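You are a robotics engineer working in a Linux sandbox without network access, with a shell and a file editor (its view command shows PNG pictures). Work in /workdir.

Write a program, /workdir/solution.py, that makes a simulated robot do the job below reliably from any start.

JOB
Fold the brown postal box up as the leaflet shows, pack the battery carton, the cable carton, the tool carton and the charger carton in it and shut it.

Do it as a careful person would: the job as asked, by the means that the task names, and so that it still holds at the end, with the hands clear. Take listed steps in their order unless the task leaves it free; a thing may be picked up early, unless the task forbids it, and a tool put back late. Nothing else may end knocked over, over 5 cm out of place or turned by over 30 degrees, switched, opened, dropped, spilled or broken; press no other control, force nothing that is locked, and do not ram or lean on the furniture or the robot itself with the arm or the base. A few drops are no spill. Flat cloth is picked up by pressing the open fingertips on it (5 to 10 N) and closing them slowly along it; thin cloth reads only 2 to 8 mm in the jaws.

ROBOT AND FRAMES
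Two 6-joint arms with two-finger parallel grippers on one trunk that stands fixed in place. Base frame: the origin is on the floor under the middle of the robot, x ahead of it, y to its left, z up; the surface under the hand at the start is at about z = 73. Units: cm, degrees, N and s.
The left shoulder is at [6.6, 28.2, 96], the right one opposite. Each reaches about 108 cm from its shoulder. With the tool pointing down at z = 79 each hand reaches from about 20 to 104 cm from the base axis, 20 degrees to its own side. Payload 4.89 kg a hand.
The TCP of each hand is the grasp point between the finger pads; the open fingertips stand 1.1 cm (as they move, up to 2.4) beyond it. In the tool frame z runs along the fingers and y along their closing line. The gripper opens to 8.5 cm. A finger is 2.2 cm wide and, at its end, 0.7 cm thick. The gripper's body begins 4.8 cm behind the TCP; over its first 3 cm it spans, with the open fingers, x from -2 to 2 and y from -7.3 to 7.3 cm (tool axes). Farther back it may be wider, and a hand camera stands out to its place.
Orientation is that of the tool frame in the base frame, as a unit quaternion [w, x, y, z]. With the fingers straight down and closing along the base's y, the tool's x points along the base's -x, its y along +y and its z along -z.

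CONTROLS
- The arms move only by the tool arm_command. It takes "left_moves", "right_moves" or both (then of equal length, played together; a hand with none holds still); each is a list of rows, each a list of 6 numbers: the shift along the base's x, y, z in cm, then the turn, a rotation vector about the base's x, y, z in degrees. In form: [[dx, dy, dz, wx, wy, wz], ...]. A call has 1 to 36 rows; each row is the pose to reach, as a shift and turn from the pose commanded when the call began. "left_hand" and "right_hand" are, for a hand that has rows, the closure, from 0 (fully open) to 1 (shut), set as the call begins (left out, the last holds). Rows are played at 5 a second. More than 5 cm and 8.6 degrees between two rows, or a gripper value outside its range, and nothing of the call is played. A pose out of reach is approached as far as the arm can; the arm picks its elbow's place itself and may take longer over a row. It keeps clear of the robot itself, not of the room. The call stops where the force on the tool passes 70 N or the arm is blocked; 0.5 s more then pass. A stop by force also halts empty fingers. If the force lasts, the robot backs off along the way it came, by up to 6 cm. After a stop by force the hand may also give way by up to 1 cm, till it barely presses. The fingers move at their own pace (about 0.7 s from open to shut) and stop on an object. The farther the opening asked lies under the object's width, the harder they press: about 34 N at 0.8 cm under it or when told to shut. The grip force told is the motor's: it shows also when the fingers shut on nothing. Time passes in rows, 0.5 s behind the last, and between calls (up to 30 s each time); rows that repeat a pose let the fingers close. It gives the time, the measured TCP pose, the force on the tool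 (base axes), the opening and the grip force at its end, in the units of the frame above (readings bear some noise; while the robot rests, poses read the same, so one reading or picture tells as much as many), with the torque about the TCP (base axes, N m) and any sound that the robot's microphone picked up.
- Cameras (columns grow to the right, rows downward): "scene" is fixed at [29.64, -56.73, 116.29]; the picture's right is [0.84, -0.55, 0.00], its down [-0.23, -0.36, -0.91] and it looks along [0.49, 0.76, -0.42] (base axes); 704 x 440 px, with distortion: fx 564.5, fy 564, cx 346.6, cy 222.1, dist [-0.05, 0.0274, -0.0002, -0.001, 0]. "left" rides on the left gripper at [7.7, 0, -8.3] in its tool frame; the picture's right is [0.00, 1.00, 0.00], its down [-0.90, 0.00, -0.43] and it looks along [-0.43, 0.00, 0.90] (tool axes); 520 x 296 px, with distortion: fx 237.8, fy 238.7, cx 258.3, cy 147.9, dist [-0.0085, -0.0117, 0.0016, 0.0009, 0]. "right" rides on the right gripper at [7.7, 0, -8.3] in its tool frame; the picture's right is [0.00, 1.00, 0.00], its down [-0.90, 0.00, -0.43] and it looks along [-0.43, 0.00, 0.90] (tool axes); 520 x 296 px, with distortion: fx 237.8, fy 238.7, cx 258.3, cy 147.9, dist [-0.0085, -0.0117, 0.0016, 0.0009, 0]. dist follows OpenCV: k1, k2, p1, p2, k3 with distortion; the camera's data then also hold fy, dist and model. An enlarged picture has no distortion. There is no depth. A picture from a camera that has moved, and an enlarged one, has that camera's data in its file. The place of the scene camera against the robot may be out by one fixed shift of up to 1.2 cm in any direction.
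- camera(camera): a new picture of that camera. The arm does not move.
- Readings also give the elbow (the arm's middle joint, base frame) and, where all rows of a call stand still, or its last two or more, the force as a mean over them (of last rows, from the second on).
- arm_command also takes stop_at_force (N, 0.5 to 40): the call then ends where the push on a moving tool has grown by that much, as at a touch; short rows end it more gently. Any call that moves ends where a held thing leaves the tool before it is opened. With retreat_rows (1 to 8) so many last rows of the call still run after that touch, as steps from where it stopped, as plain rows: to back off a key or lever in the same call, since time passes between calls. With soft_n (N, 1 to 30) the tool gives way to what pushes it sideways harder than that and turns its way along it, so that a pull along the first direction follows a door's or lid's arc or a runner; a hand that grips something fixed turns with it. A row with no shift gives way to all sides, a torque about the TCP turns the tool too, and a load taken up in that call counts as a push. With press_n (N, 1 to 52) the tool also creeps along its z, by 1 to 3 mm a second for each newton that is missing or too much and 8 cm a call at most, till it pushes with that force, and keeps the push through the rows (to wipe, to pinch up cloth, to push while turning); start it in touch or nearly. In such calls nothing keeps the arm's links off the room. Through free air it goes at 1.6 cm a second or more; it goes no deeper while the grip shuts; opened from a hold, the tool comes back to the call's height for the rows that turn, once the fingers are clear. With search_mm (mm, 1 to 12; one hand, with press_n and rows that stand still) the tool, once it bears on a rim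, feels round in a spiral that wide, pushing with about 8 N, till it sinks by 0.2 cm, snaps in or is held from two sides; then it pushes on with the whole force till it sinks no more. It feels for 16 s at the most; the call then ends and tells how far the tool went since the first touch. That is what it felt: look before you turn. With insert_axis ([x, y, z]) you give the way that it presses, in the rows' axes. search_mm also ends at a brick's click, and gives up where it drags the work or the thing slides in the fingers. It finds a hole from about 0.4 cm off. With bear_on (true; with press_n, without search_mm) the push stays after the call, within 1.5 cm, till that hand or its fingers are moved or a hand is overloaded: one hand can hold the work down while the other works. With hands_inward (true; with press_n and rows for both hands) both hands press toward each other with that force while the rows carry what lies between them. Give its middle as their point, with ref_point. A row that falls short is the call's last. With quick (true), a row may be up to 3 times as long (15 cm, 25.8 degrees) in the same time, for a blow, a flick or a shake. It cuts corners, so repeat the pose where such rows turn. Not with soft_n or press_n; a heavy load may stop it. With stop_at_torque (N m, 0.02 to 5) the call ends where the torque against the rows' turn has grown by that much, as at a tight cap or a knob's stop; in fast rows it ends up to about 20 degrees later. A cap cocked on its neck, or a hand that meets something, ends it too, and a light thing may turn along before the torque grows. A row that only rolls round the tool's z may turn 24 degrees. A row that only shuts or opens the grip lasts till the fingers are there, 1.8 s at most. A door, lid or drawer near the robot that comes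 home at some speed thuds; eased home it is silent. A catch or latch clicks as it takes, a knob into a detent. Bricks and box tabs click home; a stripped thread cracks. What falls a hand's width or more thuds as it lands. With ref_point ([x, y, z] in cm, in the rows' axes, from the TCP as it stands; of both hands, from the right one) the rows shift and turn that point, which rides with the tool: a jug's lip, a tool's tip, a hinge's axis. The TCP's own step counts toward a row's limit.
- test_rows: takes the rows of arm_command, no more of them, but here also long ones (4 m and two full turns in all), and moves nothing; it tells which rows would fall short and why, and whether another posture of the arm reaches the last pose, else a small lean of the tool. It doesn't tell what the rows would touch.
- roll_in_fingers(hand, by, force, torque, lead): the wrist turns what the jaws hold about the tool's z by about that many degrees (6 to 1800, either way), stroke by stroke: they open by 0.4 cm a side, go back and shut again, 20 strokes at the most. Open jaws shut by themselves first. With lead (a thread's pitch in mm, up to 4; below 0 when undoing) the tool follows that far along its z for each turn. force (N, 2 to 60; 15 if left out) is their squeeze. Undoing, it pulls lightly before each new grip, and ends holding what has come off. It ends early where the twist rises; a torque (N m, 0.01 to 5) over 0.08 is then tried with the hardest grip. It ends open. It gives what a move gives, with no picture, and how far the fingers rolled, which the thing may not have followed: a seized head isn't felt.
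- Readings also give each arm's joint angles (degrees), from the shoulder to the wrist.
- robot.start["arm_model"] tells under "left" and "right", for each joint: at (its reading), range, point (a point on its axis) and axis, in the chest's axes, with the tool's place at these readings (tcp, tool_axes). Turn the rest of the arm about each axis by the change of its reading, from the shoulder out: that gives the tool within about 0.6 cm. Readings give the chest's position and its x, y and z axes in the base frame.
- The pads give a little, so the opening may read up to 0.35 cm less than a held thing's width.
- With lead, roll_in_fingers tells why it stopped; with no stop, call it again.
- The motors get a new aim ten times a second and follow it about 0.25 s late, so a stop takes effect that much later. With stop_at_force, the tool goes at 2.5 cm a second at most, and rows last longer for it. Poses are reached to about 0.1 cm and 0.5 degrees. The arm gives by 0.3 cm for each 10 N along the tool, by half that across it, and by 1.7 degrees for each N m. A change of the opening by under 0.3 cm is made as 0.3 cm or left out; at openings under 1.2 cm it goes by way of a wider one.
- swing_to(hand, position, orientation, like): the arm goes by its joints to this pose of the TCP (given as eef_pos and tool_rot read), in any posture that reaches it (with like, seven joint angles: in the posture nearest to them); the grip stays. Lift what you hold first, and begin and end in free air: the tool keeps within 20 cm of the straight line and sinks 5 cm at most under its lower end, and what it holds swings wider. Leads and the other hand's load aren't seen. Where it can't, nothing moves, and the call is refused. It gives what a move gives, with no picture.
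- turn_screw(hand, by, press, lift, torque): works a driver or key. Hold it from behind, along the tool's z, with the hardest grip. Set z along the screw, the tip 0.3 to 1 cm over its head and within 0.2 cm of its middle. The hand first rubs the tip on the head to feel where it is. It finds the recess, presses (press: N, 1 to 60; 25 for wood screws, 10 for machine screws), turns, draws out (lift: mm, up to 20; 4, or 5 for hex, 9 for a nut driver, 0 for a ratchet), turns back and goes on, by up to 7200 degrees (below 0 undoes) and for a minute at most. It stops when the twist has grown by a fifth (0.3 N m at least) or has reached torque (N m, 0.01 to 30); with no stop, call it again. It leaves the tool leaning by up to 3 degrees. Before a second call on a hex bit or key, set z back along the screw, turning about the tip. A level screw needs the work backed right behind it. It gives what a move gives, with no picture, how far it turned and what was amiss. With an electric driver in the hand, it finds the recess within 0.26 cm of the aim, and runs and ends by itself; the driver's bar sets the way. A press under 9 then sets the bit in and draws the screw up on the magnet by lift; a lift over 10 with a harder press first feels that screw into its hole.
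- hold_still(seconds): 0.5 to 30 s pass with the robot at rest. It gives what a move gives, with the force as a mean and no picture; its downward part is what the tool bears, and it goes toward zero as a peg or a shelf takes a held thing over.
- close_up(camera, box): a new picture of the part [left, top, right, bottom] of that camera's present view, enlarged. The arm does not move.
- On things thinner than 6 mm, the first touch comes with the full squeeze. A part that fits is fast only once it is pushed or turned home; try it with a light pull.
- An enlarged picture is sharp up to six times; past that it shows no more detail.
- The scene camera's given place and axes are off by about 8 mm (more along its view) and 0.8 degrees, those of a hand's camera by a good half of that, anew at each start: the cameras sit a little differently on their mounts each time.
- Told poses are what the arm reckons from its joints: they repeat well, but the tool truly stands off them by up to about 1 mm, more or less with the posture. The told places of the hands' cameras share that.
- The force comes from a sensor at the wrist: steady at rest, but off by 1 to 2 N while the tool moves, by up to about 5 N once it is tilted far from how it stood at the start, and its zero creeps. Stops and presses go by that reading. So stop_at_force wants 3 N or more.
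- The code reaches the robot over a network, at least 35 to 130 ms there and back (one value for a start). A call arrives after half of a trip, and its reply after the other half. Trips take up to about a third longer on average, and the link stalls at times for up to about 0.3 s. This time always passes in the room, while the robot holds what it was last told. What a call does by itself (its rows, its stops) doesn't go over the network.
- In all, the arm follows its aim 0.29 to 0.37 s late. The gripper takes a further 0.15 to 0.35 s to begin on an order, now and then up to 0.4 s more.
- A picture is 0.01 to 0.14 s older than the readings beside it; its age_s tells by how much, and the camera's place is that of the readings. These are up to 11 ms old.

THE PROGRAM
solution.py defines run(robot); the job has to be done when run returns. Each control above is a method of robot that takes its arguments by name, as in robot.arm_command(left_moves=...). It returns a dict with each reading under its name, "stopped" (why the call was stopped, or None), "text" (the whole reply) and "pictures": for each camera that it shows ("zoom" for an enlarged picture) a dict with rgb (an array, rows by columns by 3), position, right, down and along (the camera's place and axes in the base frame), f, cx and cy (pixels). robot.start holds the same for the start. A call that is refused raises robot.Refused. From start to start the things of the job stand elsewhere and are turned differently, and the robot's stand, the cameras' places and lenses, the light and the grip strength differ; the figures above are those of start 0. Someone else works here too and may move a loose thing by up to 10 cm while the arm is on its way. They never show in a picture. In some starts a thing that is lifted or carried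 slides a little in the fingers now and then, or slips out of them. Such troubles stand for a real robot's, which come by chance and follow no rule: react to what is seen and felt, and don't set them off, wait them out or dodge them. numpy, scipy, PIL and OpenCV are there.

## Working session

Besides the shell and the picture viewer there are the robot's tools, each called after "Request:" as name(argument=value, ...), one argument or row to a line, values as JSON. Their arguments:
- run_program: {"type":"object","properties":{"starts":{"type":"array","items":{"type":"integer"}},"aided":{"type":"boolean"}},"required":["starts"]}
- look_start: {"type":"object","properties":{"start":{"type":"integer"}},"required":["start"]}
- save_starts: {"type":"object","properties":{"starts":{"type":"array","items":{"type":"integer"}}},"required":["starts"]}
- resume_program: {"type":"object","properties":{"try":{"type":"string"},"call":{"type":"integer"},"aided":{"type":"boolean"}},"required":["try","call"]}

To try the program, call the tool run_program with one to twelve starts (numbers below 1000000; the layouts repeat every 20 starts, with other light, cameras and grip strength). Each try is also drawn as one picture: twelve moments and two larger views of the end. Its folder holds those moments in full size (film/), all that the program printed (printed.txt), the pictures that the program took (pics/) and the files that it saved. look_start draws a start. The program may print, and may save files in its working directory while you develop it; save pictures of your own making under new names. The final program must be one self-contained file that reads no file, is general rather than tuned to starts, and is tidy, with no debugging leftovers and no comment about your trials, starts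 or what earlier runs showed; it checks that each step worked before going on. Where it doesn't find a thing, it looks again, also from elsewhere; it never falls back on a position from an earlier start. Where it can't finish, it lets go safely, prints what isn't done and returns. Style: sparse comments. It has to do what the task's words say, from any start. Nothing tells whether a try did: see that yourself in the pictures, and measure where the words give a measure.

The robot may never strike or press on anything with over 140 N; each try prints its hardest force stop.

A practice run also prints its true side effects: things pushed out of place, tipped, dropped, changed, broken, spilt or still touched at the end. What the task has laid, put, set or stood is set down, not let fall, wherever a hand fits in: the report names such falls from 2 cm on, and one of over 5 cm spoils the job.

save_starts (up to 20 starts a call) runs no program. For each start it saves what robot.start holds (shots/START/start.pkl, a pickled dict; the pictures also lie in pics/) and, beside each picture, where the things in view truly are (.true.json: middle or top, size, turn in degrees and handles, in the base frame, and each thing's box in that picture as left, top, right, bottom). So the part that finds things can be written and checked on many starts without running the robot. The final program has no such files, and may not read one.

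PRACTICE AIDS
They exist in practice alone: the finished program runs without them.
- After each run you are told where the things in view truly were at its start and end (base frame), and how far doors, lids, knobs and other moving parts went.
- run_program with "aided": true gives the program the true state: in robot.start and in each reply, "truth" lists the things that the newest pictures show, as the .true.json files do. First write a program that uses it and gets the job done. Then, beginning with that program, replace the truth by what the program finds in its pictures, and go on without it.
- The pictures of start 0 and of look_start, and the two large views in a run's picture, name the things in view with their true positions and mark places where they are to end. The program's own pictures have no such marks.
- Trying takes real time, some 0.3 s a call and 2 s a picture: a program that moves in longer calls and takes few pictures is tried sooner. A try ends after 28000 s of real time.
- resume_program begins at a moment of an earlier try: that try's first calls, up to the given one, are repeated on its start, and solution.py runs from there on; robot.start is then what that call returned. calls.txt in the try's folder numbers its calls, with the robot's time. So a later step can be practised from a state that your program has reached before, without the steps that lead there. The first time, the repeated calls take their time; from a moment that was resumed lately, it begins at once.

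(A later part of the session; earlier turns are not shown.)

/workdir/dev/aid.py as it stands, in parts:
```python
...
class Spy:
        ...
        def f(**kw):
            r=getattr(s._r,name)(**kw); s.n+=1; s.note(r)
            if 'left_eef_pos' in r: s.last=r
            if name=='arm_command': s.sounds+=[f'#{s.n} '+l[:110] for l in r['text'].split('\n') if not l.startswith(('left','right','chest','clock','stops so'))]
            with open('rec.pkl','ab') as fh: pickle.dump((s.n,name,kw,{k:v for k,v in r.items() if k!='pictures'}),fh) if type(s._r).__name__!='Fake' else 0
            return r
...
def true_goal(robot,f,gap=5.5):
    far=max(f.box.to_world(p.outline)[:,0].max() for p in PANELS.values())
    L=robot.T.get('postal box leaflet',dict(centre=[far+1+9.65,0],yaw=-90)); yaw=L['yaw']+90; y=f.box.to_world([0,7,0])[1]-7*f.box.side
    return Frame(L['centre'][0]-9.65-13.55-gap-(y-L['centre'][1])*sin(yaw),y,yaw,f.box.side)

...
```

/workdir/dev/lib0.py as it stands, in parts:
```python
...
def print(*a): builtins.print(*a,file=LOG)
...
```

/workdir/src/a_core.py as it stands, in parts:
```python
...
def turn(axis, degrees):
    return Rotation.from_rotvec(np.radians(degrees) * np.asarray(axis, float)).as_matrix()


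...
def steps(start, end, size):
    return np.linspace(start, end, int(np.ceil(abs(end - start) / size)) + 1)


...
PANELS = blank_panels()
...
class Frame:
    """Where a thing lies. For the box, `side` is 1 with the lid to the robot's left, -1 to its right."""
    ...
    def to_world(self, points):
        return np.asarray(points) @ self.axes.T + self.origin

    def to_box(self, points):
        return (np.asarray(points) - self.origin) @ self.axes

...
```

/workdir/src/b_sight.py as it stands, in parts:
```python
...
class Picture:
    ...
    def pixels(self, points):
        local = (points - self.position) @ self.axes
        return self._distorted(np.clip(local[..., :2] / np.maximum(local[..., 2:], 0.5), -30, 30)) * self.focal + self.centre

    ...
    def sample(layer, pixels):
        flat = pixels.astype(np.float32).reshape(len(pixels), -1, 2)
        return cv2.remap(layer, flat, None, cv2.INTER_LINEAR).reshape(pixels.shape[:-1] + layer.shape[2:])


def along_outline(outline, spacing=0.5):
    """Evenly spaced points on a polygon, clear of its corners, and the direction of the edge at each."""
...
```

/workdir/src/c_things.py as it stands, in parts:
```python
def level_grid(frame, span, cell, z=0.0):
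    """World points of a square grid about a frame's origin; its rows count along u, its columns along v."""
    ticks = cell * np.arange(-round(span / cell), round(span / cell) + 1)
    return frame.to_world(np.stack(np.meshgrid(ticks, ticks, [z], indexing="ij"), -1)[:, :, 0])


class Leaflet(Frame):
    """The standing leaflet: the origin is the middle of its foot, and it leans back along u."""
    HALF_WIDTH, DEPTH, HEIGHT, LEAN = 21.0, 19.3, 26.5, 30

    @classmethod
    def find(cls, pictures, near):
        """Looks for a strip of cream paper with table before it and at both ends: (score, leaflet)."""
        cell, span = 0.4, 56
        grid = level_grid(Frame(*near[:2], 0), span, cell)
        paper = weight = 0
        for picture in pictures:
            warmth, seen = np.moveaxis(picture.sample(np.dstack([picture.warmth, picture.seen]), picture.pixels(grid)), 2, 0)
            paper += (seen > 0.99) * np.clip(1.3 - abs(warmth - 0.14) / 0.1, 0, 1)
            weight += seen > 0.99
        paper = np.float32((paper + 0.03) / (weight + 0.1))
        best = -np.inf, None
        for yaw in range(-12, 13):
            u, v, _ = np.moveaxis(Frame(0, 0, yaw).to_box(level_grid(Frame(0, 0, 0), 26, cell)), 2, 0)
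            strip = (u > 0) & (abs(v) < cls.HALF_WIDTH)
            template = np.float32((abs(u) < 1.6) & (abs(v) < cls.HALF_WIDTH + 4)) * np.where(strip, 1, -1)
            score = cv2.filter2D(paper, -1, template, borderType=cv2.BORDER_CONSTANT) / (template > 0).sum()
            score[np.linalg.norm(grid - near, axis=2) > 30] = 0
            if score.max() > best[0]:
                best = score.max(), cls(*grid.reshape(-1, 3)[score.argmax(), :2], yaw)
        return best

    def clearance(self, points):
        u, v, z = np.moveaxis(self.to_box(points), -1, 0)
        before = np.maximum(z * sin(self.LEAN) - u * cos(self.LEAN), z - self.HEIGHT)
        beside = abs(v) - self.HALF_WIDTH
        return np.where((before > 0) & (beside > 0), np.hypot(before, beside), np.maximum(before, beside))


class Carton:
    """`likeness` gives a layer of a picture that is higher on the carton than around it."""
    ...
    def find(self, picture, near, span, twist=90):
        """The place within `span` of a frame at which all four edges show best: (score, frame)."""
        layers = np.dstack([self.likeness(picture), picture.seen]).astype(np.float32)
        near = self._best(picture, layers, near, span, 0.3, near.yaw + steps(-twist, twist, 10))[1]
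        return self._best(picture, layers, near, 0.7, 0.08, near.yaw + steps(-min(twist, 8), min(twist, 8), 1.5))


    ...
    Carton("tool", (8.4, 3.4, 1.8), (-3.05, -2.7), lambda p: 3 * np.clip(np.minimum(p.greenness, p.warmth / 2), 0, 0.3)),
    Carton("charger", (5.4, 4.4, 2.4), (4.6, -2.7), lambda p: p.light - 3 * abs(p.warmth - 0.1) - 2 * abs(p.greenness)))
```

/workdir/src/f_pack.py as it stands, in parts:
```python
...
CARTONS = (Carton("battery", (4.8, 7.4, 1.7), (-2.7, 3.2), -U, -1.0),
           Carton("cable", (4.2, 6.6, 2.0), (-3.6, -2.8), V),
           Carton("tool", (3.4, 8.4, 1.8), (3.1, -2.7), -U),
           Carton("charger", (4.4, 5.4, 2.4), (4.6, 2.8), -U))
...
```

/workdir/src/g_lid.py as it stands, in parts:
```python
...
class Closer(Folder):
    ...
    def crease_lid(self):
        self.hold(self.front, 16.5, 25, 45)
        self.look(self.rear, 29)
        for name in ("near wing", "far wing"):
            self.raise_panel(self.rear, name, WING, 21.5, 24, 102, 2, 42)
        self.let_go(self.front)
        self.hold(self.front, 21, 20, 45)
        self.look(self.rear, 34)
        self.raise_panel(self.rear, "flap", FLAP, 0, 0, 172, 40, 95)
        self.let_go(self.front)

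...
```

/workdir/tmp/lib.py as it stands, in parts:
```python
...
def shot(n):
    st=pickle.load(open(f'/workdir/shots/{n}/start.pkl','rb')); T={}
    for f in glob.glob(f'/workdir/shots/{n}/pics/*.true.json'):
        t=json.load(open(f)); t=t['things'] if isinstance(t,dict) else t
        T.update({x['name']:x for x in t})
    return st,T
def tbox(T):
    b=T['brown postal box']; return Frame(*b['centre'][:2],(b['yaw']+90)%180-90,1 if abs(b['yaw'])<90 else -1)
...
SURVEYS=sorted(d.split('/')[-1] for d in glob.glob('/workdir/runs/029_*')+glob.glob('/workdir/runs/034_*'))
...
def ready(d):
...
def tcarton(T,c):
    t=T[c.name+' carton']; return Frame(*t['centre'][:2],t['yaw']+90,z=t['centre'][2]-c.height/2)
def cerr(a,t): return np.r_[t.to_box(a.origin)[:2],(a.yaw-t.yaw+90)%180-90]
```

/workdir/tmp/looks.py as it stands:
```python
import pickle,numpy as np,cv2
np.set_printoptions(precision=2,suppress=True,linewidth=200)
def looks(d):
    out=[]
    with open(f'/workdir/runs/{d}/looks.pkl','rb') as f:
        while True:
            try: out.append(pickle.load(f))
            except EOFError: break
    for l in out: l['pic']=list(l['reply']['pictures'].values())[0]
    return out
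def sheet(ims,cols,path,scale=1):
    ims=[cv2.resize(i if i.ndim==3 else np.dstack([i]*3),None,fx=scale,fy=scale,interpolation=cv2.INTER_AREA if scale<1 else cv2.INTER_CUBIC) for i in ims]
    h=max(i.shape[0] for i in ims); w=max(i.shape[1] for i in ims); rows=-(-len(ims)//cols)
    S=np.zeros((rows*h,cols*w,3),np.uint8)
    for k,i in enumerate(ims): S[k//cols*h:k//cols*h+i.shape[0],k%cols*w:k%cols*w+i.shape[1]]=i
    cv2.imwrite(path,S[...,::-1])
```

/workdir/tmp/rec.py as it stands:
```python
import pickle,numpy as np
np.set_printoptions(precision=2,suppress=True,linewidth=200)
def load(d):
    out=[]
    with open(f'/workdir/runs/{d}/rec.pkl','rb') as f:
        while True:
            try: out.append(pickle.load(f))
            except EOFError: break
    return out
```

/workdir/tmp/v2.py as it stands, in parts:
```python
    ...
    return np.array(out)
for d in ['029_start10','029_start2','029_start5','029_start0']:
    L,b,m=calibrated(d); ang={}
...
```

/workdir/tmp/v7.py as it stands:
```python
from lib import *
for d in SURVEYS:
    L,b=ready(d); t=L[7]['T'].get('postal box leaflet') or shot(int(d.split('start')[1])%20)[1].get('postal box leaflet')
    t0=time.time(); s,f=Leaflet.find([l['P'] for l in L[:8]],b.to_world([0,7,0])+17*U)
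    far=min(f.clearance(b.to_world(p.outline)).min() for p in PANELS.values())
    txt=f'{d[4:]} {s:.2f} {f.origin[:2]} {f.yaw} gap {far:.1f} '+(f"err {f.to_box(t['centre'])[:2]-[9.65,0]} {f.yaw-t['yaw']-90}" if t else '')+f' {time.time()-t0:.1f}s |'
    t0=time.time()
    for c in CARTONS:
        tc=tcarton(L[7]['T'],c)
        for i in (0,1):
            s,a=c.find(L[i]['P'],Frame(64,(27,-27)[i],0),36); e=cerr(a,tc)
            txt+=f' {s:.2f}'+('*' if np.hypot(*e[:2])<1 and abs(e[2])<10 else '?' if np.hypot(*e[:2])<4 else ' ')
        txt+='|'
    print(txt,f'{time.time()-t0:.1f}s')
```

```bash
cd /workdir && mv src/f_pack.py tmp/f_pack_old.py && cd tmp && python3 v7.py
```

```text
start0 0.61 [84.32 12.82] 2 gap 0.1  0.2s | 0.81* 0.18 | 0.61* 0.23 | 0.16  0.78*| 0.60  0.68*| 4.9s
start10 0.70 [88.84 -2.92] 1 gap 3.4  0.2s | 0.77* 0.14 | 0.75* 0.08 | 0.13  0.78*| 0.55  0.72*| 4.7s
start2 0.44 [69.2   1.68] -1 gap 0.1 err [ 0.15 -0.01] -2.0 0.2s | 0.81* 0.12 | 0.83* 0.19 | 0.15  0.80*| 0.58  0.78*| 4.7s
start5 0.63 [68.6   0.88] 0 gap 0.3 err [0.15 0.12] 0.0 0.2s | 0.83* 0.11 | 0.82* 0.07 | 0.16  0.72*| 0.60  0.76*| 4.5s
start21 0.52 [74.07  8.67] 1 gap 3.3 err [-0.03 -0.44] 0.0 0.2s | 0.82* 0.12 | 0.42? 0.18 | 0.14  0.77*| 0.59  0.74*| 4.5s
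start23 0.63 [73.39 12.  ] -1 gap -0.0 err [ 0.4  -2.42] -3.0 0.2s | 0.81* 0.10 | 0.73* 0.18 | 0.13  0.77*| 0.55  0.75*| 4.6s
start24 0.66 [79.55  3.09] 1 gap 1.4  0.2s | 0.80* 0.14 | 0.80* 0.12 | 0.13  0.80*| 0.57  0.79*| 4.7s
start26 0.66 [ 77.33 -14.35] -5 gap 0.0 err [0.12 0.4 ] -1.0 0.2s | 0.81* 0.12 | 0.69* 0.09 | 0.16  0.36 | 0.59  0.74*| 4.9s
start27 0.53 [89.08 -1.43] -2 gap 6.3  0.2s | 0.78* 0.13 | 0.82* 0.16 | 0.12  0.75*| 0.56  0.73*| 4.8s
start28 0.39 [78.93  7.36] 3 gap 3.1 err [-0.26  0.15] 0.0 0.2s | 0.81* 0.16 | 0.70* 0.17 | 0.18  0.79*| 0.55  0.78*| 4.9s
start29 0.72 [78.51 -0.51] -2 gap 0.0 err [-0.14 -0.16] -1.0 0.2s | 0.80* 0.16 | 0.82* 0.15 | 0.16  0.79*| 0.54  0.75*| 4.8s
start31 0.58 [69.38  0.54] 1 gap 1.5 err [-0.03 -0.01] 0.0 0.2s | 0.82* 0.11 | 0.82* 0.19 | 0.16  0.80*| 0.58  0.80*| 4.8s
start33 0.48 [69.57 -0.53] 1 gap 0.1 err [-0.32 -0.23] 0.0 0.2s | 0.79* 0.10 | 0.80* 0.06 | 0.15  0.77*| 0.56  0.75*| 4.9s
start34 0.51 [78.79 -4.9 ] -3 gap 0.5  0.2s | 0.80* 0.14 | 0.81* 0.09 | 0.14  0.80*| 0.48  0.70*| 4.8s
start36 0.53 [ 73.91 -11.47] -2 gap 1.8 err [-0.05 -0.2 ] 0.0 0.2s | 0.82* 0.10 | 0.83* 0.08 | 0.15  0.77*| 0.53  0.65*| 4.8s
start37 0.62 [78.65 -3.12] 3 gap 0.6  0.2s | 0.81* 0.15 | 0.83* 0.15 | 0.18  0.79*| 0.55  0.74*| 4.9s
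```

```bash
cd /workdir/tmp && cat > v8.py <<'E'
from lib import *
ims=[]
for d in ['029_start2','034_start23','034_start28','034_start33']:
    L,b=ready(d); near=b.to_world([0,7,0])+17*U
    grid=level_grid(Frame(*near[:2],0),45,.2)[170:290]; w=n=0; li=0
    for l in L[:8]:
        P=l['P']; a,s,g=np.moveaxis(P.sample(np.dstack([P.warmth,P.seen,P.light]),P.pixels(grid)),2,0); w+=a*(s>.99); n+=s>.99; li+=g*(s>.99)
    ims+=[np.uint8(np.clip(w/(n+.01)*600+60,0,255)),np.uint8(np.clip(np.exp(li/(n+.001)),0,255)),np.uint8(n*30)]
sheet(ims,3,'a.png',1)
E
python3 v8.py
```

```text
(no output)
```

View /workdir/tmp/a.png

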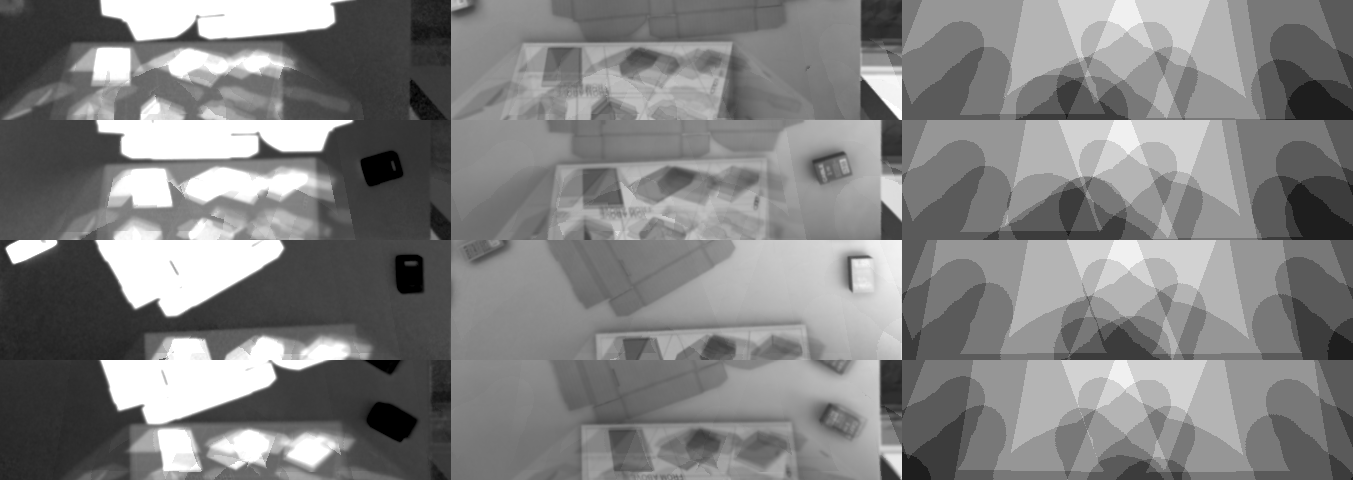

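```bash
cd /workdir && python3 - <<'E'
s=open('src/c_things.py').read()
a=s.index('        """Looks for a strip of cream'); b=s.index('    def clearance')
s=s[:a]+'''        """Looks for the lower edge of the paper: (score, leaflet)."""
        cell = 0.25
        grid = level_grid(Frame(*near[:2], 0), 55, cell)
        views = np.array([p.sample(np.dstack([whiteness(p), p.seen]), p.pixels(grid)) for p in pictures])
        step, seen = (np.roll(views, -2, 1) + [-1, 1] * np.roll(views, 2, 1)).transpose(3, 0, 1, 2)
        edge = np.float32((step / (abs(step) + 0.12) * (seen > 1.98)).sum(0) / ((seen > 1.98).sum(0) + 0.1))
        best = -np.inf, None
        for yaw in steps(-15, 15, 0.5):
            u, v, _ = np.moveaxis(abs(Frame(0, 0, yaw).to_box(level_grid(Frame(0, 0, 0), 26, cell))), 2, 0)
            line = np.float32(np.maximum(1 - u / cell, 0) * np.sign(cls.HALF_WIDTH - v))
            score = cv2.filter2D(edge, -1, line / line[line > 0].sum()) * (abs(grid - near) < [15, 28, 1]).all(2)
            if score.max() > best[0]:
                best = score.max(), cls(*grid.reshape(-1, 3)[score.argmax(), :2], yaw)
        return best

'''+s[b:]
s=s.replace('''class Leaflet(Frame)''','''def whiteness(picture):
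    layer = picture.light - 3 * abs(picture.warmth - 0.1) - 2 * abs(picture.greenness)
    return np.maximum(layer, np.percentile(picture.light, 75) - 1.0)


class Leaflet(Frame)''')
s=s.replace("lambda p: p.light - 3 * abs(p.warmth - 0.1) - 2 * abs(p.greenness))","whiteness)")
open('src/c_things.py','w').write(s)
E
cd tmp; sed -i 's/for c in CARTONS:/for c in CARTONS[3:]:/; s/        txt+=.|.$/            txt+=f" {a.origin[:2]}"/' v7.py; python3 v7.py
```

```text
start0 0.88 [84.47 12.57] 2.0 gap 0.2  1.3s | 0.56  [85.34 22.6 ] 0.68* [ 88.01 -15.84] 1.5s
start10 0.77 [88.94 -3.02] 1.0 gap 3.5  1.2s | 0.51  [89.43 15.79] 0.72* [ 74.5  -37.17] 1.3s
start2 0.84 [69.5   1.13] 0.0 gap 0.5 err [-0.15  0.37] -1.0 1.2s | 0.55  [70.37 10.27] 0.78* [ 60.36 -32.57] 1.4s
start5 0.76 [68.8   1.13] 0.0 gap 0.5 err [-0.05 -0.13] 0.0 1.2s | 0.57  [75.5  -4.79] 0.76* [ 66.34 -28.35] 1.3s
start21 0.85 [74.27  8.12] 0.0 gap 3.3 err [-0.22  0.28] -1.0 1.3s | 0.59  [88.9 18.9] 0.74* [ 72.53 -18.38] 1.3s
start23 0.82 [73.59  9.  ] 2.0 gap 0.4 err [0.17 0.06] 0.0 1.2s | 0.55  [87.78 20.1 ] 0.75* [ 57.51 -29.23] 1.3s
start24 0.84 [79.6   3.14] 1.0 gap 1.4  1.2s | 0.55  [88.59 18.88] 0.79* [ 73.64 -26.96] 1.3s
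start26 0.83 [ 77.53 -14.3 ] -4.0 gap 0.3 err [-0.07  0.17] 0.0 1.2s | 0.52  [48.41 19.25] 0.74* [ 68.73 -42.13] 1.3s
start27 0.80 [89.23 -1.63] -2.0 gap 6.4  1.2s | 0.51  [58.11 44.85] 0.73* [ 82.53 -35.43] 1.3s
start28 0.81 [78.88  7.31] 2.5 gap 3.0 err [-0.21  0.28] -0.5 1.2s | 0.50  [80.8  26.31] 0.78* [ 48.77 -22.38] 1.3s
start29 0.85 [78.46 -1.16] -1.5 gap 0.1 err [-0.11  0.41] -0.5 1.3s | 0.55  [88.11 14.19] 0.75* [ 78.07 -33.01] 1.4s
start31 0.80 [69.48  0.24] 0.0 gap 1.6 err [-0.13  0.46] -1.0 1.3s | 0.56  [76.13 -5.22] 0.80* [ 64.08 -21.77] 1.3s
start33 0.78 [69.47 -0.78] 0.0 gap -0.2 err [-0.22  0.18] -1.0 1.2s | 0.49  [71.73 18.61] 0.75* [ 41.29 -31.61] 1.3s
start34 0.74 [78.89 -5.1 ] -2.5 gap 0.8  1.2s | 0.48  [90.6  13.05] 0.70* [ 77.07 -35.24] 1.3s
start36 0.75 [ 73.96 -11.92] -1.5 gap 2.0 err [-0.11  0.17] 0.5 1.2s | 0.45  [43.8  -2.27] 0.65* [ 50.38 -46.7 ] 1.5s
start37 0.81 [78.65 -3.32] 3.5 gap 0.5  1.2s | 0.51  [87.87 15.92] 0.74* [ 81.19 -34.97] 1.3s
```

```bash
cd /workdir/tmp && cat > v9.py <<'E'
from lib import *
for d in ['029_start10','029_start2','029_start5','029_start0']:
    L,b=ready(d)
    for c in CARTONS:
        txt=''
        for l in L:
            if l.get('name')!=c.name: continue
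            tc=tcarton(l['T'],c); s,a=c.find(l['P'],Frame(*(tc.origin[:2]+[3,-2]),0,z=tc.origin[2]),12); txt+=' | %.2f %5.2f %5.2f %4.1f'%(s,*cerr(a,tc))
        print(d[4:],c.name[:4],txt)
S={c.name:[] for c in CARTONS}
for d in SURVEYS:
    L,b=ready(d)
    for c in CARTONS:
        tc=tcarton(L[7]['T'],c)
        for i,l in enumerate(L[:8]):
            P=l['P']; px=P.pixels(level_grid(tc,1,.5)*0+tc.to_world((level_grid(Frame(0,0,0,z=0),1,.5)*[c.length/2+1,c.width/2+1,0])+[0,0,1]))
            if P.sample(P.seen,px).min()<.99: continue
            s,a=c.find(P,Frame(*(tc.origin[:2]+[1,-1]),0),4); e=cerr(a,tc); S[c.name].append((s,np.hypot(*e[:2]),abs(e[2]),int(d[9:]),i))
for k,v in S.items():
    v=np.array(v); print(k,len(v),np.percentile(v[:,:3],[5,50,95],0).T.ravel()); print(v[(v[:,0]<.55)|(v[:,1]>.5)|(v[:,2]>6)])
E
python3 v9.py
```

```text
start10 batt  | 0.85  0.06  0.10 -0.2 | 0.86  0.06  0.10 -0.2 | 0.45 -0.22  0.01 -1.2 | 0.87  0.08  0.02 -1.2
start10 cabl  | 0.85 -0.05  0.08 -0.6 | 0.69 -0.05  0.08 -0.6 | 0.18  0.82 -0.15  1.7 | 0.86  0.10  0.00  0.3
start10 tool  | 0.85 -0.05 -0.11 -0.3 | 0.86  0.25  0.04 -0.3 | 0.33  0.45  0.25 -2.5 | 0.79 -0.01  0.12 -1.2
start10 char  | 0.82 -0.03 -0.06  0.3 | 0.80  0.05  0.08  0.3 | 0.29  1.20  0.08 -1.2 | 0.89 -0.00  0.04  0.3
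start2 batt  | 0.85 -0.08  0.01 -0.7 | 0.86 -0.08  0.01 -0.7 | 0.45  0.30  0.03 -0.3 | 0.86  0.08  0.06 -0.3
start2 cabl  | 0.87  0.02  0.06 -0.2 | 0.87  0.02 -0.02 -0.2 | 0.35  0.26 -0.17 -0.3 | 0.88  0.14 -0.08 -0.3
start2 tool  | 0.85 -0.02  0.01 -1.1 | 0.85  0.15  0.10  0.4 | 0.30  0.07 -0.05  1.2 | 0.77 -0.00  0.06 -0.3
start2 char  | 0.80 -0.10 -0.05  0.4 | 0.81  0.00 -0.10  0.5 | 0.32 -1.19 -0.02  1.0 | 0.89 -0.08  0.02 -0.3
start5 batt  | 0.86 -0.05 -0.06 -0.6 | 0.85 -0.03 -0.00 -0.6 | 0.38 -0.30  0.02  0.7 | 0.88 -0.08 -0.04  0.3
start5 cabl  | 0.87  0.00 -0.03  0.2 | 0.87 -0.08 -0.03  0.2 | 0.28 -0.02 -0.08 -0.7 | 0.86 -0.10  0.00  0.7
start5 tool  | 0.85 -0.07 -0.10 -0.8 | 0.86  0.17 -0.02  0.6 | 0.30  0.25 -0.03  2.2 | 0.80 -0.00  0.12 -0.7
start5 char  | 0.76 -0.02 -0.08 -0.2 | 0.78  0.11 -0.08 -0.2 | 0.29 -1.12  0.13  2.0 | 0.89 -0.00  0.02 -0.7
start0 batt  | 0.84 -0.10 -0.09 -1.3 | 0.86 -0.18 -0.17  0.2 | 0.40 -0.61  0.04  2.2 | 0.86 -0.22  0.02  0.7
start0 cabl  | 0.83  0.03  0.12 -0.8 | 0.86  0.19  0.12 -0.8 | 0.16  0.90  0.05  1.2 | 0.88 -0.12 -0.01 -0.6
start0 tool  | 0.85 -0.10  0.12 -0.6 | 0.86 -0.18  0.12  0.8 | 0.32 -0.44  0.10  0.7 | 0.85 -0.00  0.18  0.7
start0 char  | 0.73  0.04  0.18 -0.6 | 0.79 -0.02  0.00 -0.6 | 0.31 -3.11  2.54 -50.7 | 0.79 -0.37  0.08 -4.3
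battery 40 [0.74 0.82 0.85 0.02 0.11 0.26 0.09 0.32 1.56]
[[ 0.14  1.36 80.55 34.    1.  ]]
cable 40 [0.53 0.82 0.86 0.06 0.13 0.57 0.18 0.64 1.65]
[[ 0.73  1.81  0.82 26.    1.  ]
 [ 0.55  0.11  0.64 28.    6.  ]
 [ 0.2   0.54  1.91 34.    1.  ]
 [ 0.24  1.28  3.55 36.    1.  ]]
tool 40 [0.72 0.8  0.83 0.06 0.14 0.33 0.09 0.45 1.82]
[]
charger 41 [0.67 0.75 0.81 0.05 0.17 0.32 0.09 0.36 1.64]
[]
```

```bash
cd /workdir/tmp && cat > v10.py <<'E'
from lib import *
for d in ['029_start10','029_start2','029_start5','029_start0']:
    L,b=ready(d)
    for c in CARTONS:
        l=[l for l in L if l.get('name')==c.name][2]; l['P'].seen[:]=1; txt=''
        tc=tcarton(l['T'],c)
        for dz in (.3,0,-.3,-.6):
            s,a=c.find(l['P'],Frame(*(tc.origin[:2]),tc.yaw,z=tc.origin[2]+dz),2,0); txt+=' | %.3f %5.2f %5.2f'%(s,*cerr(a,tc)[:2])
        print(d[4:],c.name[:4],txt)
E
python3 v10.py
```

```text
start10 batt  | 0.839 -0.30  0.08 | 0.844  0.08  0.06 | 0.842  0.30  0.14 | 0.784  0.46  0.08
start10 cabl  | 0.829  0.38 -0.08 | 0.870  0.16 -0.08 | 0.864 -0.14 -0.08 | 0.794 -0.36 -0.08
start10 tool  | 0.840  0.60  0.08 | 0.832  0.08  0.08 | 0.841 -0.14  0.08 | 0.788 -0.38  0.08
start10 char  | 0.695  0.30  0.00 | 0.766  0.08  0.00 | 0.779 -0.22  0.00 | 0.763 -0.52  0.00
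start2 batt  | 0.844  0.52  0.08 | 0.862  0.08  0.08 | 0.850 -0.08 -0.00 | 0.793 -0.30 -0.00
start2 cabl  | 0.826  0.76 -0.08 | 0.860  0.22 -0.08 | 0.875 -0.00 -0.08 | 0.852 -0.22 -0.08
start2 tool  | 0.843  0.54  0.00 | 0.847  0.00  0.00 | 0.839 -0.22 -0.00 | 0.760 -0.44 -0.00
start2 char  | 0.799 -0.30 -0.00 | 0.820  0.00  0.00 | 0.818  0.30  0.00 | 0.783  0.52 -0.00
start5 batt  | 0.844 -0.44  0.00 | 0.860  0.00  0.00 | 0.836  0.22  0.00 | 0.691  0.44  0.00
start5 cabl  | 0.826 -0.14 -0.08 | 0.847  0.08 -0.08 | 0.837  0.30 -0.00 | 0.720  0.60 -0.00
start5 tool  | 0.841  0.54  0.08 | 0.845 -0.08  0.08 | 0.841 -0.30  0.08 | 0.753 -0.52  0.08
start5 char  | 0.713 -0.30  0.00 | 0.777 -0.08  0.00 | 0.789  0.22  0.00 | 0.775  0.52  0.00
start0 batt  | 0.838 -0.76 -0.08 | 0.861 -0.30 -0.08 | 0.862 -0.08  0.00 | 0.808  0.14  0.00
start0 cabl  | 0.820  0.38  0.08 | 0.874  0.08  0.16 | 0.876 -0.14  0.14 | 0.784 -0.36  0.16
start0 tool  | 0.836 -0.60  0.08 | 0.849 -0.16  0.08 | 0.846  0.16  0.08 | 0.737  0.38  0.08
start0 char  | 0.553 -0.30  0.08 | 0.713 -0.08  0.08 | 0.722  0.22  0.08 | 0.691  0.52  0.08
```

```bash
cd /workdir/tmp && cat > v11.py <<'E'
from lib import *
from rec import load
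for n in range(20):
    st,T=shot(n)
    for d in SURVEYS:
        if int(d[9:])%20==n: T={**looks(d)[7]['T'],**T}
    b=tbox(T); D=[]
    for k,t in T.items():
        if 'postal' in k or 'carton' in k or 'centre' not in t or 'size' not in t: continue
        c=t['centre']; s=t['size']; R=turn(Z,t.get('yaw',0)); ext=(abs(R)@s)/2
        if c[1]<0: D.append((round(c[1]+ext[1]),k[:14],round(c[0]-ext[0]),round(c[0]+ext[0]),round(c[2]+s[2]/2-73,1)))
    print(n,b.origin[:2].round(),round(b.yaw),[tuple(np.int32(T[c.name+' carton']['centre'][:2]).tolist()) if c.name+' carton' in T else None for c in CARTONS],sorted(D)[-1:],[x for x in D if x[4]>10])
E
python3 v11.py
```

```text
0 [67. 11.] 28 [(74, 36), (93, 42), (60, -15), (88, -15)] [] []
1 [57.  7.] 3 [(48, 44), (72, 46), (64, -32), (72, -18)] [] []
2 [54. 18.] 6 [(42, 43), (55, 42), (49, -22), (60, -32)] [] []
3 [60.  5.] 0 [(48, 45), (74, 42), (46, -16), (57, -29)] [] []
4 [62. -3.] 20 [(56, 35), (68, 37), (64, -31), (73, -26)] [] []
5 [52. -6.] 14 [(46, 33), (61, 33), (44, -39), (66, -28)] [] []
6 [ 61. -14.] 12 [(50, 24), (79, 14), (77, -46), (69, -42)] [] []
7 [67.  2.] -10 [(64, 41), (89, 34), (72, -29), (82, -35)] [(-43, 'open yellow ph', 61, 66, 1.7)] []
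8 [59. -4.] 30 [(56, 36), (67, 39), (62, -35), (49, -22)] [(-43, 'red pressure p', 69, 74, 1.7)] []
9 [65. -6.] 0 [(73, 31), (57, 33), (51, -28), (78, -32)] [(-48, 'red pressure p', 69, 74, 1.7)] []
10 [71. -8.] -2 [(65, 31), (88, 25), (64, -34), (74, -37)] [] []
11 [54.  5.] 1 [(42, 40), (68, 41), (50, -32), (64, -21)] [(-43, 'red pressure p', 59, 64, 1.7)] []
12 [66. -3.] 7 [(64, 37), (77, 39), (56, -28), (74, -27)] [(-43, 'red pressure p', 74, 79, 1.7)] []
13 [53. -9.] 19 [(55, 28), (68, 29), (50, -39), (41, -31)] [(-53, 'red pressure p', 59, 64, 1.7)] []
14 [ 61. -15.] 16 [(69, 19), (72, 27), (60, -45), (77, -35)] [] []
15 [ 51. -11.] -8 [(42, 25), (65, 29), (51, -40), (65, -32)] [(-53, 'red pressure p', 59, 64, 1.7)] []
16 [ 58. -18.] 1 [(53, 23), (66, 21), (65, -43), (50, -46)] [] []
17 [ 63. -13.] -4 [(51, 31), (65, 30), (65, -46), (81, -35)] [(-53, 'red pressure p', 69, 74, 1.7)] []
18 [ 59. -12.] 13 [(67, 21), (78, 23), (61, -39), (76, -40)] [] []
19 [ 62. -15.] 3 [(52, 31), (65, 30), (64, -40), (81, -37)] [] []
```

```bash
cd /workdir/tmp && cat > v12.py <<'E'
from lib import *
ZONES=[np.float32(p.outline[:,:2]) for n,p in PANELS.items() if not n.startswith('near') or n=='near wing']+[np.float32([(-11,-14),(-11,14),(0,14),(0,-14)])]
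WORK=[np.float32(z) for z in ([(13,-8),(17.5,-8),(17.5,8),(13,8)],[(-2.5,-22.5),(2.5,-22.5),(2.5,0),(-2.5,0)],[(-13.5,-13.5),(-13.5,13.5),(0,13),(0,-13)])]
def clr(f,pts,zones): return min(-cv2.pointPolygonTest(z,tuple(map(float,p[:2])),True) for z in zones for p in f.to_box(pts))
for n in range(20):
    st,T=shot(n); lf=None
    for d in SURVEYS:
        if int(d[9:])%20==n:
            L,b=ready(d); T={**L[7]['T'],**T}; lf=Leaflet.find([l['P'] for l in L[:8]],b.to_world([0,7,0])+17*U)[1]
    b=tbox(T)
    if lf is None:
        t=T.get('postal box leaflet'); far=max(b.to_world(p.outline)[:,0].max() for p in PANELS.values())
        lf=Leaflet(t['centre'][0]-9.65,t['centre'][1],t['yaw']+90) if t else Leaflet(far+.5,b.origin[1]+5,0)
    pts=np.concatenate([tcarton(T,c).to_world(along_outline(np.array([[1,1,0],[1,-1,0],[-1,-1,0],[-1,1,0]])*[c.length/2,c.width/2,0],1.)[0]) for c in CARTONS])
    v0=lf.to_box(b.to_world([0,7,0]))[1]-7*b.side; out=[]
    for dy in (-6,-3,0,3,6):
        g=Frame(*lf.to_world([-19.05,v0+dy,0])[:2],lf.yaw,b.side)
        way=[Frame(*(b.origin+t*(g.origin-b.origin))[:2],b.yaw+t*(g.yaw-b.yaw),b.side) for t in np.linspace(0.125,1,8)]
        out.append('%4.1f/%4.1f/%4.1f'%(min(clr(f,pts,ZONES) for f in way),clr(g,pts,WORK),min(lf.clearance(f.to_world(p.outline)).min() for f in way for p in PANELS.values())))
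    print(n,'near %.1f'%clr(b,pts,[np.float32([(-13,-7.5),(-17.5,-7.5),(-17.5,5),(-13,5)])]),'move',(g.origin-b.origin)[:2]-[0,6],' | '.join(out))
E
python3 v12.py
```

```text
0 near 9.0 move [-1.8  -0.77] -1.3/-0.9/ 0.7 | -1.8/-0.0/ 0.7 | -2.6/ 2.4/ 0.7 | -2.9/ 5.1/ 0.7 | -2.9/ 7.8/ 0.7
1 near 29.7 move [-1.38 -0.01]  2.8/ 8.2/ 3.5 |  2.5/11.2/ 3.5 |  1.9/11.9/ 3.5 | -0.5/12.8/ 3.5 | -2.0/14.4/ 3.5
2 near 15.8 move [-3.95  0.04] -1.6/ 5.7/ 0.9 |  1.4/ 3.5/ 0.9 |  1.8/ 1.3/ 0.9 | -0.7/-0.6/ 0.9 | -2.5/-0.6/ 0.9
3 near 10.1 move [-5.33 -0.19] -2.3/-2.3/ 0.8 | -1.0/ 0.7/ 0.8 |  0.6/ 2.3/ 0.8 |  1.7/ 3.4/ 0.8 | -1.3/ 5.6/ 0.8
4 near 17.4 move [-1.25 -0.4 ] -0.6/-0.5/ 1.7 |  2.4/-0.5/ 1.7 |  3.1/ 1.7/ 1.7 |  1.0/ 4.6/ 1.7 | -2.0/ 7.6/ 1.7
5 near 19.4 move [-2.75 -0.21]  2.2/ 4.2/ 1.0 |  2.7/ 6.6/ 1.0 |  3.3/ 9.0/ 1.0 |  1.2/11.2/ 1.0 | -1.5/12.3/ 1.0
6 near 22.9 move [-2.26 -0.1 ]  1.8/ 7.8/ 0.9 |  3.8/ 7.8/ 0.9 |  3.3/ 8.1/ 0.9 |  0.9/ 9.3/ 0.9 | -0.7/11.3/ 0.9
7 near 30.2 move [ 3.21 -0.18]  2.7/ 0.9/ 4.9 |  2.7/ 2.9/ 4.9 |  2.4/ 5.4/ 4.9 | -0.0/ 8.2/ 4.9 | -2.0/11.2/ 4.9
8 near 1.2 move [ 1.26 -0.73] -1.6/-2.8/ 2.9 | -0.5/-1.7/ 2.9 |  0.7/ 1.1/ 2.9 |  1.7/ 4.1/ 2.9 | -1.3/ 6.9/ 2.9
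9 near 11.2 move [-5.26  0.14] -2.2/-0.3/ 0.6 | -1.0/ 0.5/ 0.6 |  0.6/ 1.5/ 0.6 |  0.8/ 3.7/ 0.6 | -2.0/ 5.8/ 0.6
10 near 16.5 move [-1.33 -0.03] -2.0/-0.0/ 3.6 |  0.6/ 1.9/ 3.6 |  2.6/ 3.1/ 3.6 | -0.1/ 4.5/ 3.6 | -1.7/ 7.0/ 3.6
11 near 26.8 move [-3.67 -0.  ]  2.1/ 6.5/ 2.0 |  1.8/ 8.7/ 2.0 |  0.3/ 9.7/ 2.0 | -1.7/10.6/ 2.0 | -1.6/12.2/ 2.0
12 near 12.6 move [-3.88 -0.05] -1.4/ 0.0/ 1.1 |  0.2/ 0.9/ 1.1 |  3.2/ 3.1/ 1.1 |  0.5/ 5.4/ 1.1 | -1.8/ 7.6/ 1.1
13 near 7.3 move [-2.88 -0.38] -1.9/-0.9/ 0.4 | -0.8/ 2.0/ 0.4 |  0.7/ 3.8/ 0.4 | -1.9/ 4.7/ 0.4 | -1.9/ 6.0/ 0.4
14 near 18.0 move [-1.65 -0.28]  1.1/-1.1/ 1.2 |  2.2/ 0.1/ 1.2 |  0.1/ 3.1/ 1.2 | -1.9/ 6.1/ 1.2 | -1.8/ 9.1/ 1.2
15 near 23.6 move [-2.77 -0.07]  0.8/-2.1/ 1.2 |  1.8/ 0.2/ 1.2 |  0.1/ 3.1/ 1.2 | -1.9/ 6.0/ 1.2 | -1.9/ 9.0/ 1.2
16 near 18.9 move [-2.89  0.07] -0.8/-0.9/ 2.3 |  0.6/ 1.1/ 2.3 |  2.6/ 3.7/ 2.3 |  2.1/ 6.1/ 2.3 | -0.9/ 8.1/ 2.3
17 near 26.3 move [-3.27 -0.25]  3.8/ 0.3/ 1.2 |  6.8/ 3.2/ 1.2 |  7.7/ 6.1/ 1.2 |  4.7/ 9.1/ 1.2 |  1.8/12.1/ 1.2
18 near 18.1 move [-2.88 -0.18] -0.1/-1.2/ 1.0 |  2.8/-0.2/ 1.0 |  1.5/ 2.7/ 1.0 |  0.6/ 5.6/ 1.0 | -0.9/ 8.6/ 1.0
19 near 19.9 move [-4.64 -0.01] -2.0/ 2.4/ 1.1 |  0.3/ 3.0/ 1.1 |  3.0/ 3.5/ 1.1 |  3.7/ 4.5/ 1.1 |  3.4/ 6.7/ 1.1
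```

```bash
cd /workdir && cut -c1-150 runs/033_start10/log.txt
```

```text
#4 t=489 edge: [67.0 -11.9 -1] Ls=90 Rs=89 LBe=89 RBe=90 I=93 Lw=50 Rw=49 L(-2 20 4|0.0) R(-2 -11 41|3.7)
#5 t=492 pried flap 0.70: [67.0 -11.9 -1] Fl=52 L(-1 9 6|0.0) R(-2 -10 41|3.7)
#8 t=507 bent 172: [67.0 -11.9 -1] Fl=166 L(-2 2 8|0.0) R(-0 -1 40|3.7)
#11 t=514 look {'flap': 99.1}: [67.0 -11.9 -1] Fl=99 L(0 -1 1|8.5) R(-1 -1 41|3.7)
#15 t=524 slid: [66.0 -11.9 -1] F=89 T=86 L(0 -1 1|8.5) R(-0 -0 -1|0.3)
#19 t=536 lifted: [66.1 -11.8 -1] tilt1 B=32 Lid=11 L(-0 -4 -4|0.3) R(-0 2 2|0.3)
#22 t=540 rest: [66.0 -11.9 -1] B=9 Lid=-1 L(1 -1 0|3.0) R(-2 0 -1|0.3)
#25 t=557 lid bent: [66.0 -12.0 -1] LBe=90 B=90 Lid=36 L(0 2 2|0.0) R(-2 -1 -0|0.3)
#27 t=559 left side: [66.0 -12.0 -1]  L(0 1 2|0.0) R(-1 0 -1|2.4)
#29 t=565 behind: [66.0 -12.0 -1]  L(0 1 2|0.0) R(-0 -0 -1|4.5)
#30 t=567 taken: [66.0 -12.0 -1]  L(0 2 2|0.0) R(-0 0 -1|4.5)
#31 t=568 handed over: [66.0 -12.0 -1] B=88 Lid=29 L(0 0 2|0.0) R(0 0 -0|4.5)
#33 t=571 both: [66.0 -12.0 -1]  L(0 1 2|4.5) R(-0 1 -1|4.5)
#34 t=573 swept: [66.0 -12.0 -1] B=90 Lid=30 L(0 1 2|4.5) R(-0 0 0|4.5)
#35 t=576 squeezed: [65.9 -11.7 -1] LBe=89 B=87 Lid=36 Lw=95 Rw=91 L(-4 1 3|4.5) R(5 -1 -0|4.6)
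#36 t=578 open 50: [65.9 -11.6 -1] LBe=90 Lid=42 Lw=96 Rw=92 L(-4 1 2|4.5) R(4 -0 0|4.6)
#37 t=579 open 40: [65.9 -11.5 -1] Lid=50 Lw=94 L(-3 1 2|4.5) R(3 0 0|4.6)
#38 t=581 open 30: [66.0 -11.7 -1] Lid=59 Lw=95 L(-4 1 2|4.5) R(3 -0 -0|4.6)
#39 t=582 open 24: [65.9 -11.9 -1] Lid=64 L(-3 2 2|4.6) R(2 -0 -0|4.6)
#40 t=584 wings free: [66.1 -12.0 -1] Lid=65 Lw=88 Rw=87 L(1 1 1|4.4) R(-2 0 -1|4.5)
#43 t=589 look {'lid': 64.9, 'flap': 99.1}: [66.1 -12.0 -1] B=90 L(1 1 1|4.4) R(-0 -0 -1|8.5)
#46 t=596 tuck 22: [66.1 -12.0 -1] Lid=67 Fl=102 L(1 1 3|4.4) R(-2 -1 -2|0.0)
#47 t=597 tuck 17: [66.1 -12.0 -1] Lid=72 L(2 1 3|4.5) R(-2 -1 -1|0.0)
#48 t=598 tuck 13: [66.1 -12.0 -1] Lid=76 L(1 1 4|4.4) R(-2 -2 -1|0.0)
#49 t=600 tucked: [66.1 -11.9 0] Lid=78 Fl=104 L(-0 2 4|4.4) R(-1 -1 -1|0.0)
#51 t=604 down: [66.1 -11.9 0] Lid=89 Rw=88 Fl=99 L(0 1 1|4.4) R(-0 -0 2|0.0)
#57 t=620 look {'lid': 89.2}: [66.1 -11.9 0]  L(1 0 1|4.4) R(-0 0 -1|8.5)
#58 t=641 later: [66.1 -11.9 0]  L(1 0 1|4.4) R(-0 0 -2|8.5)
```

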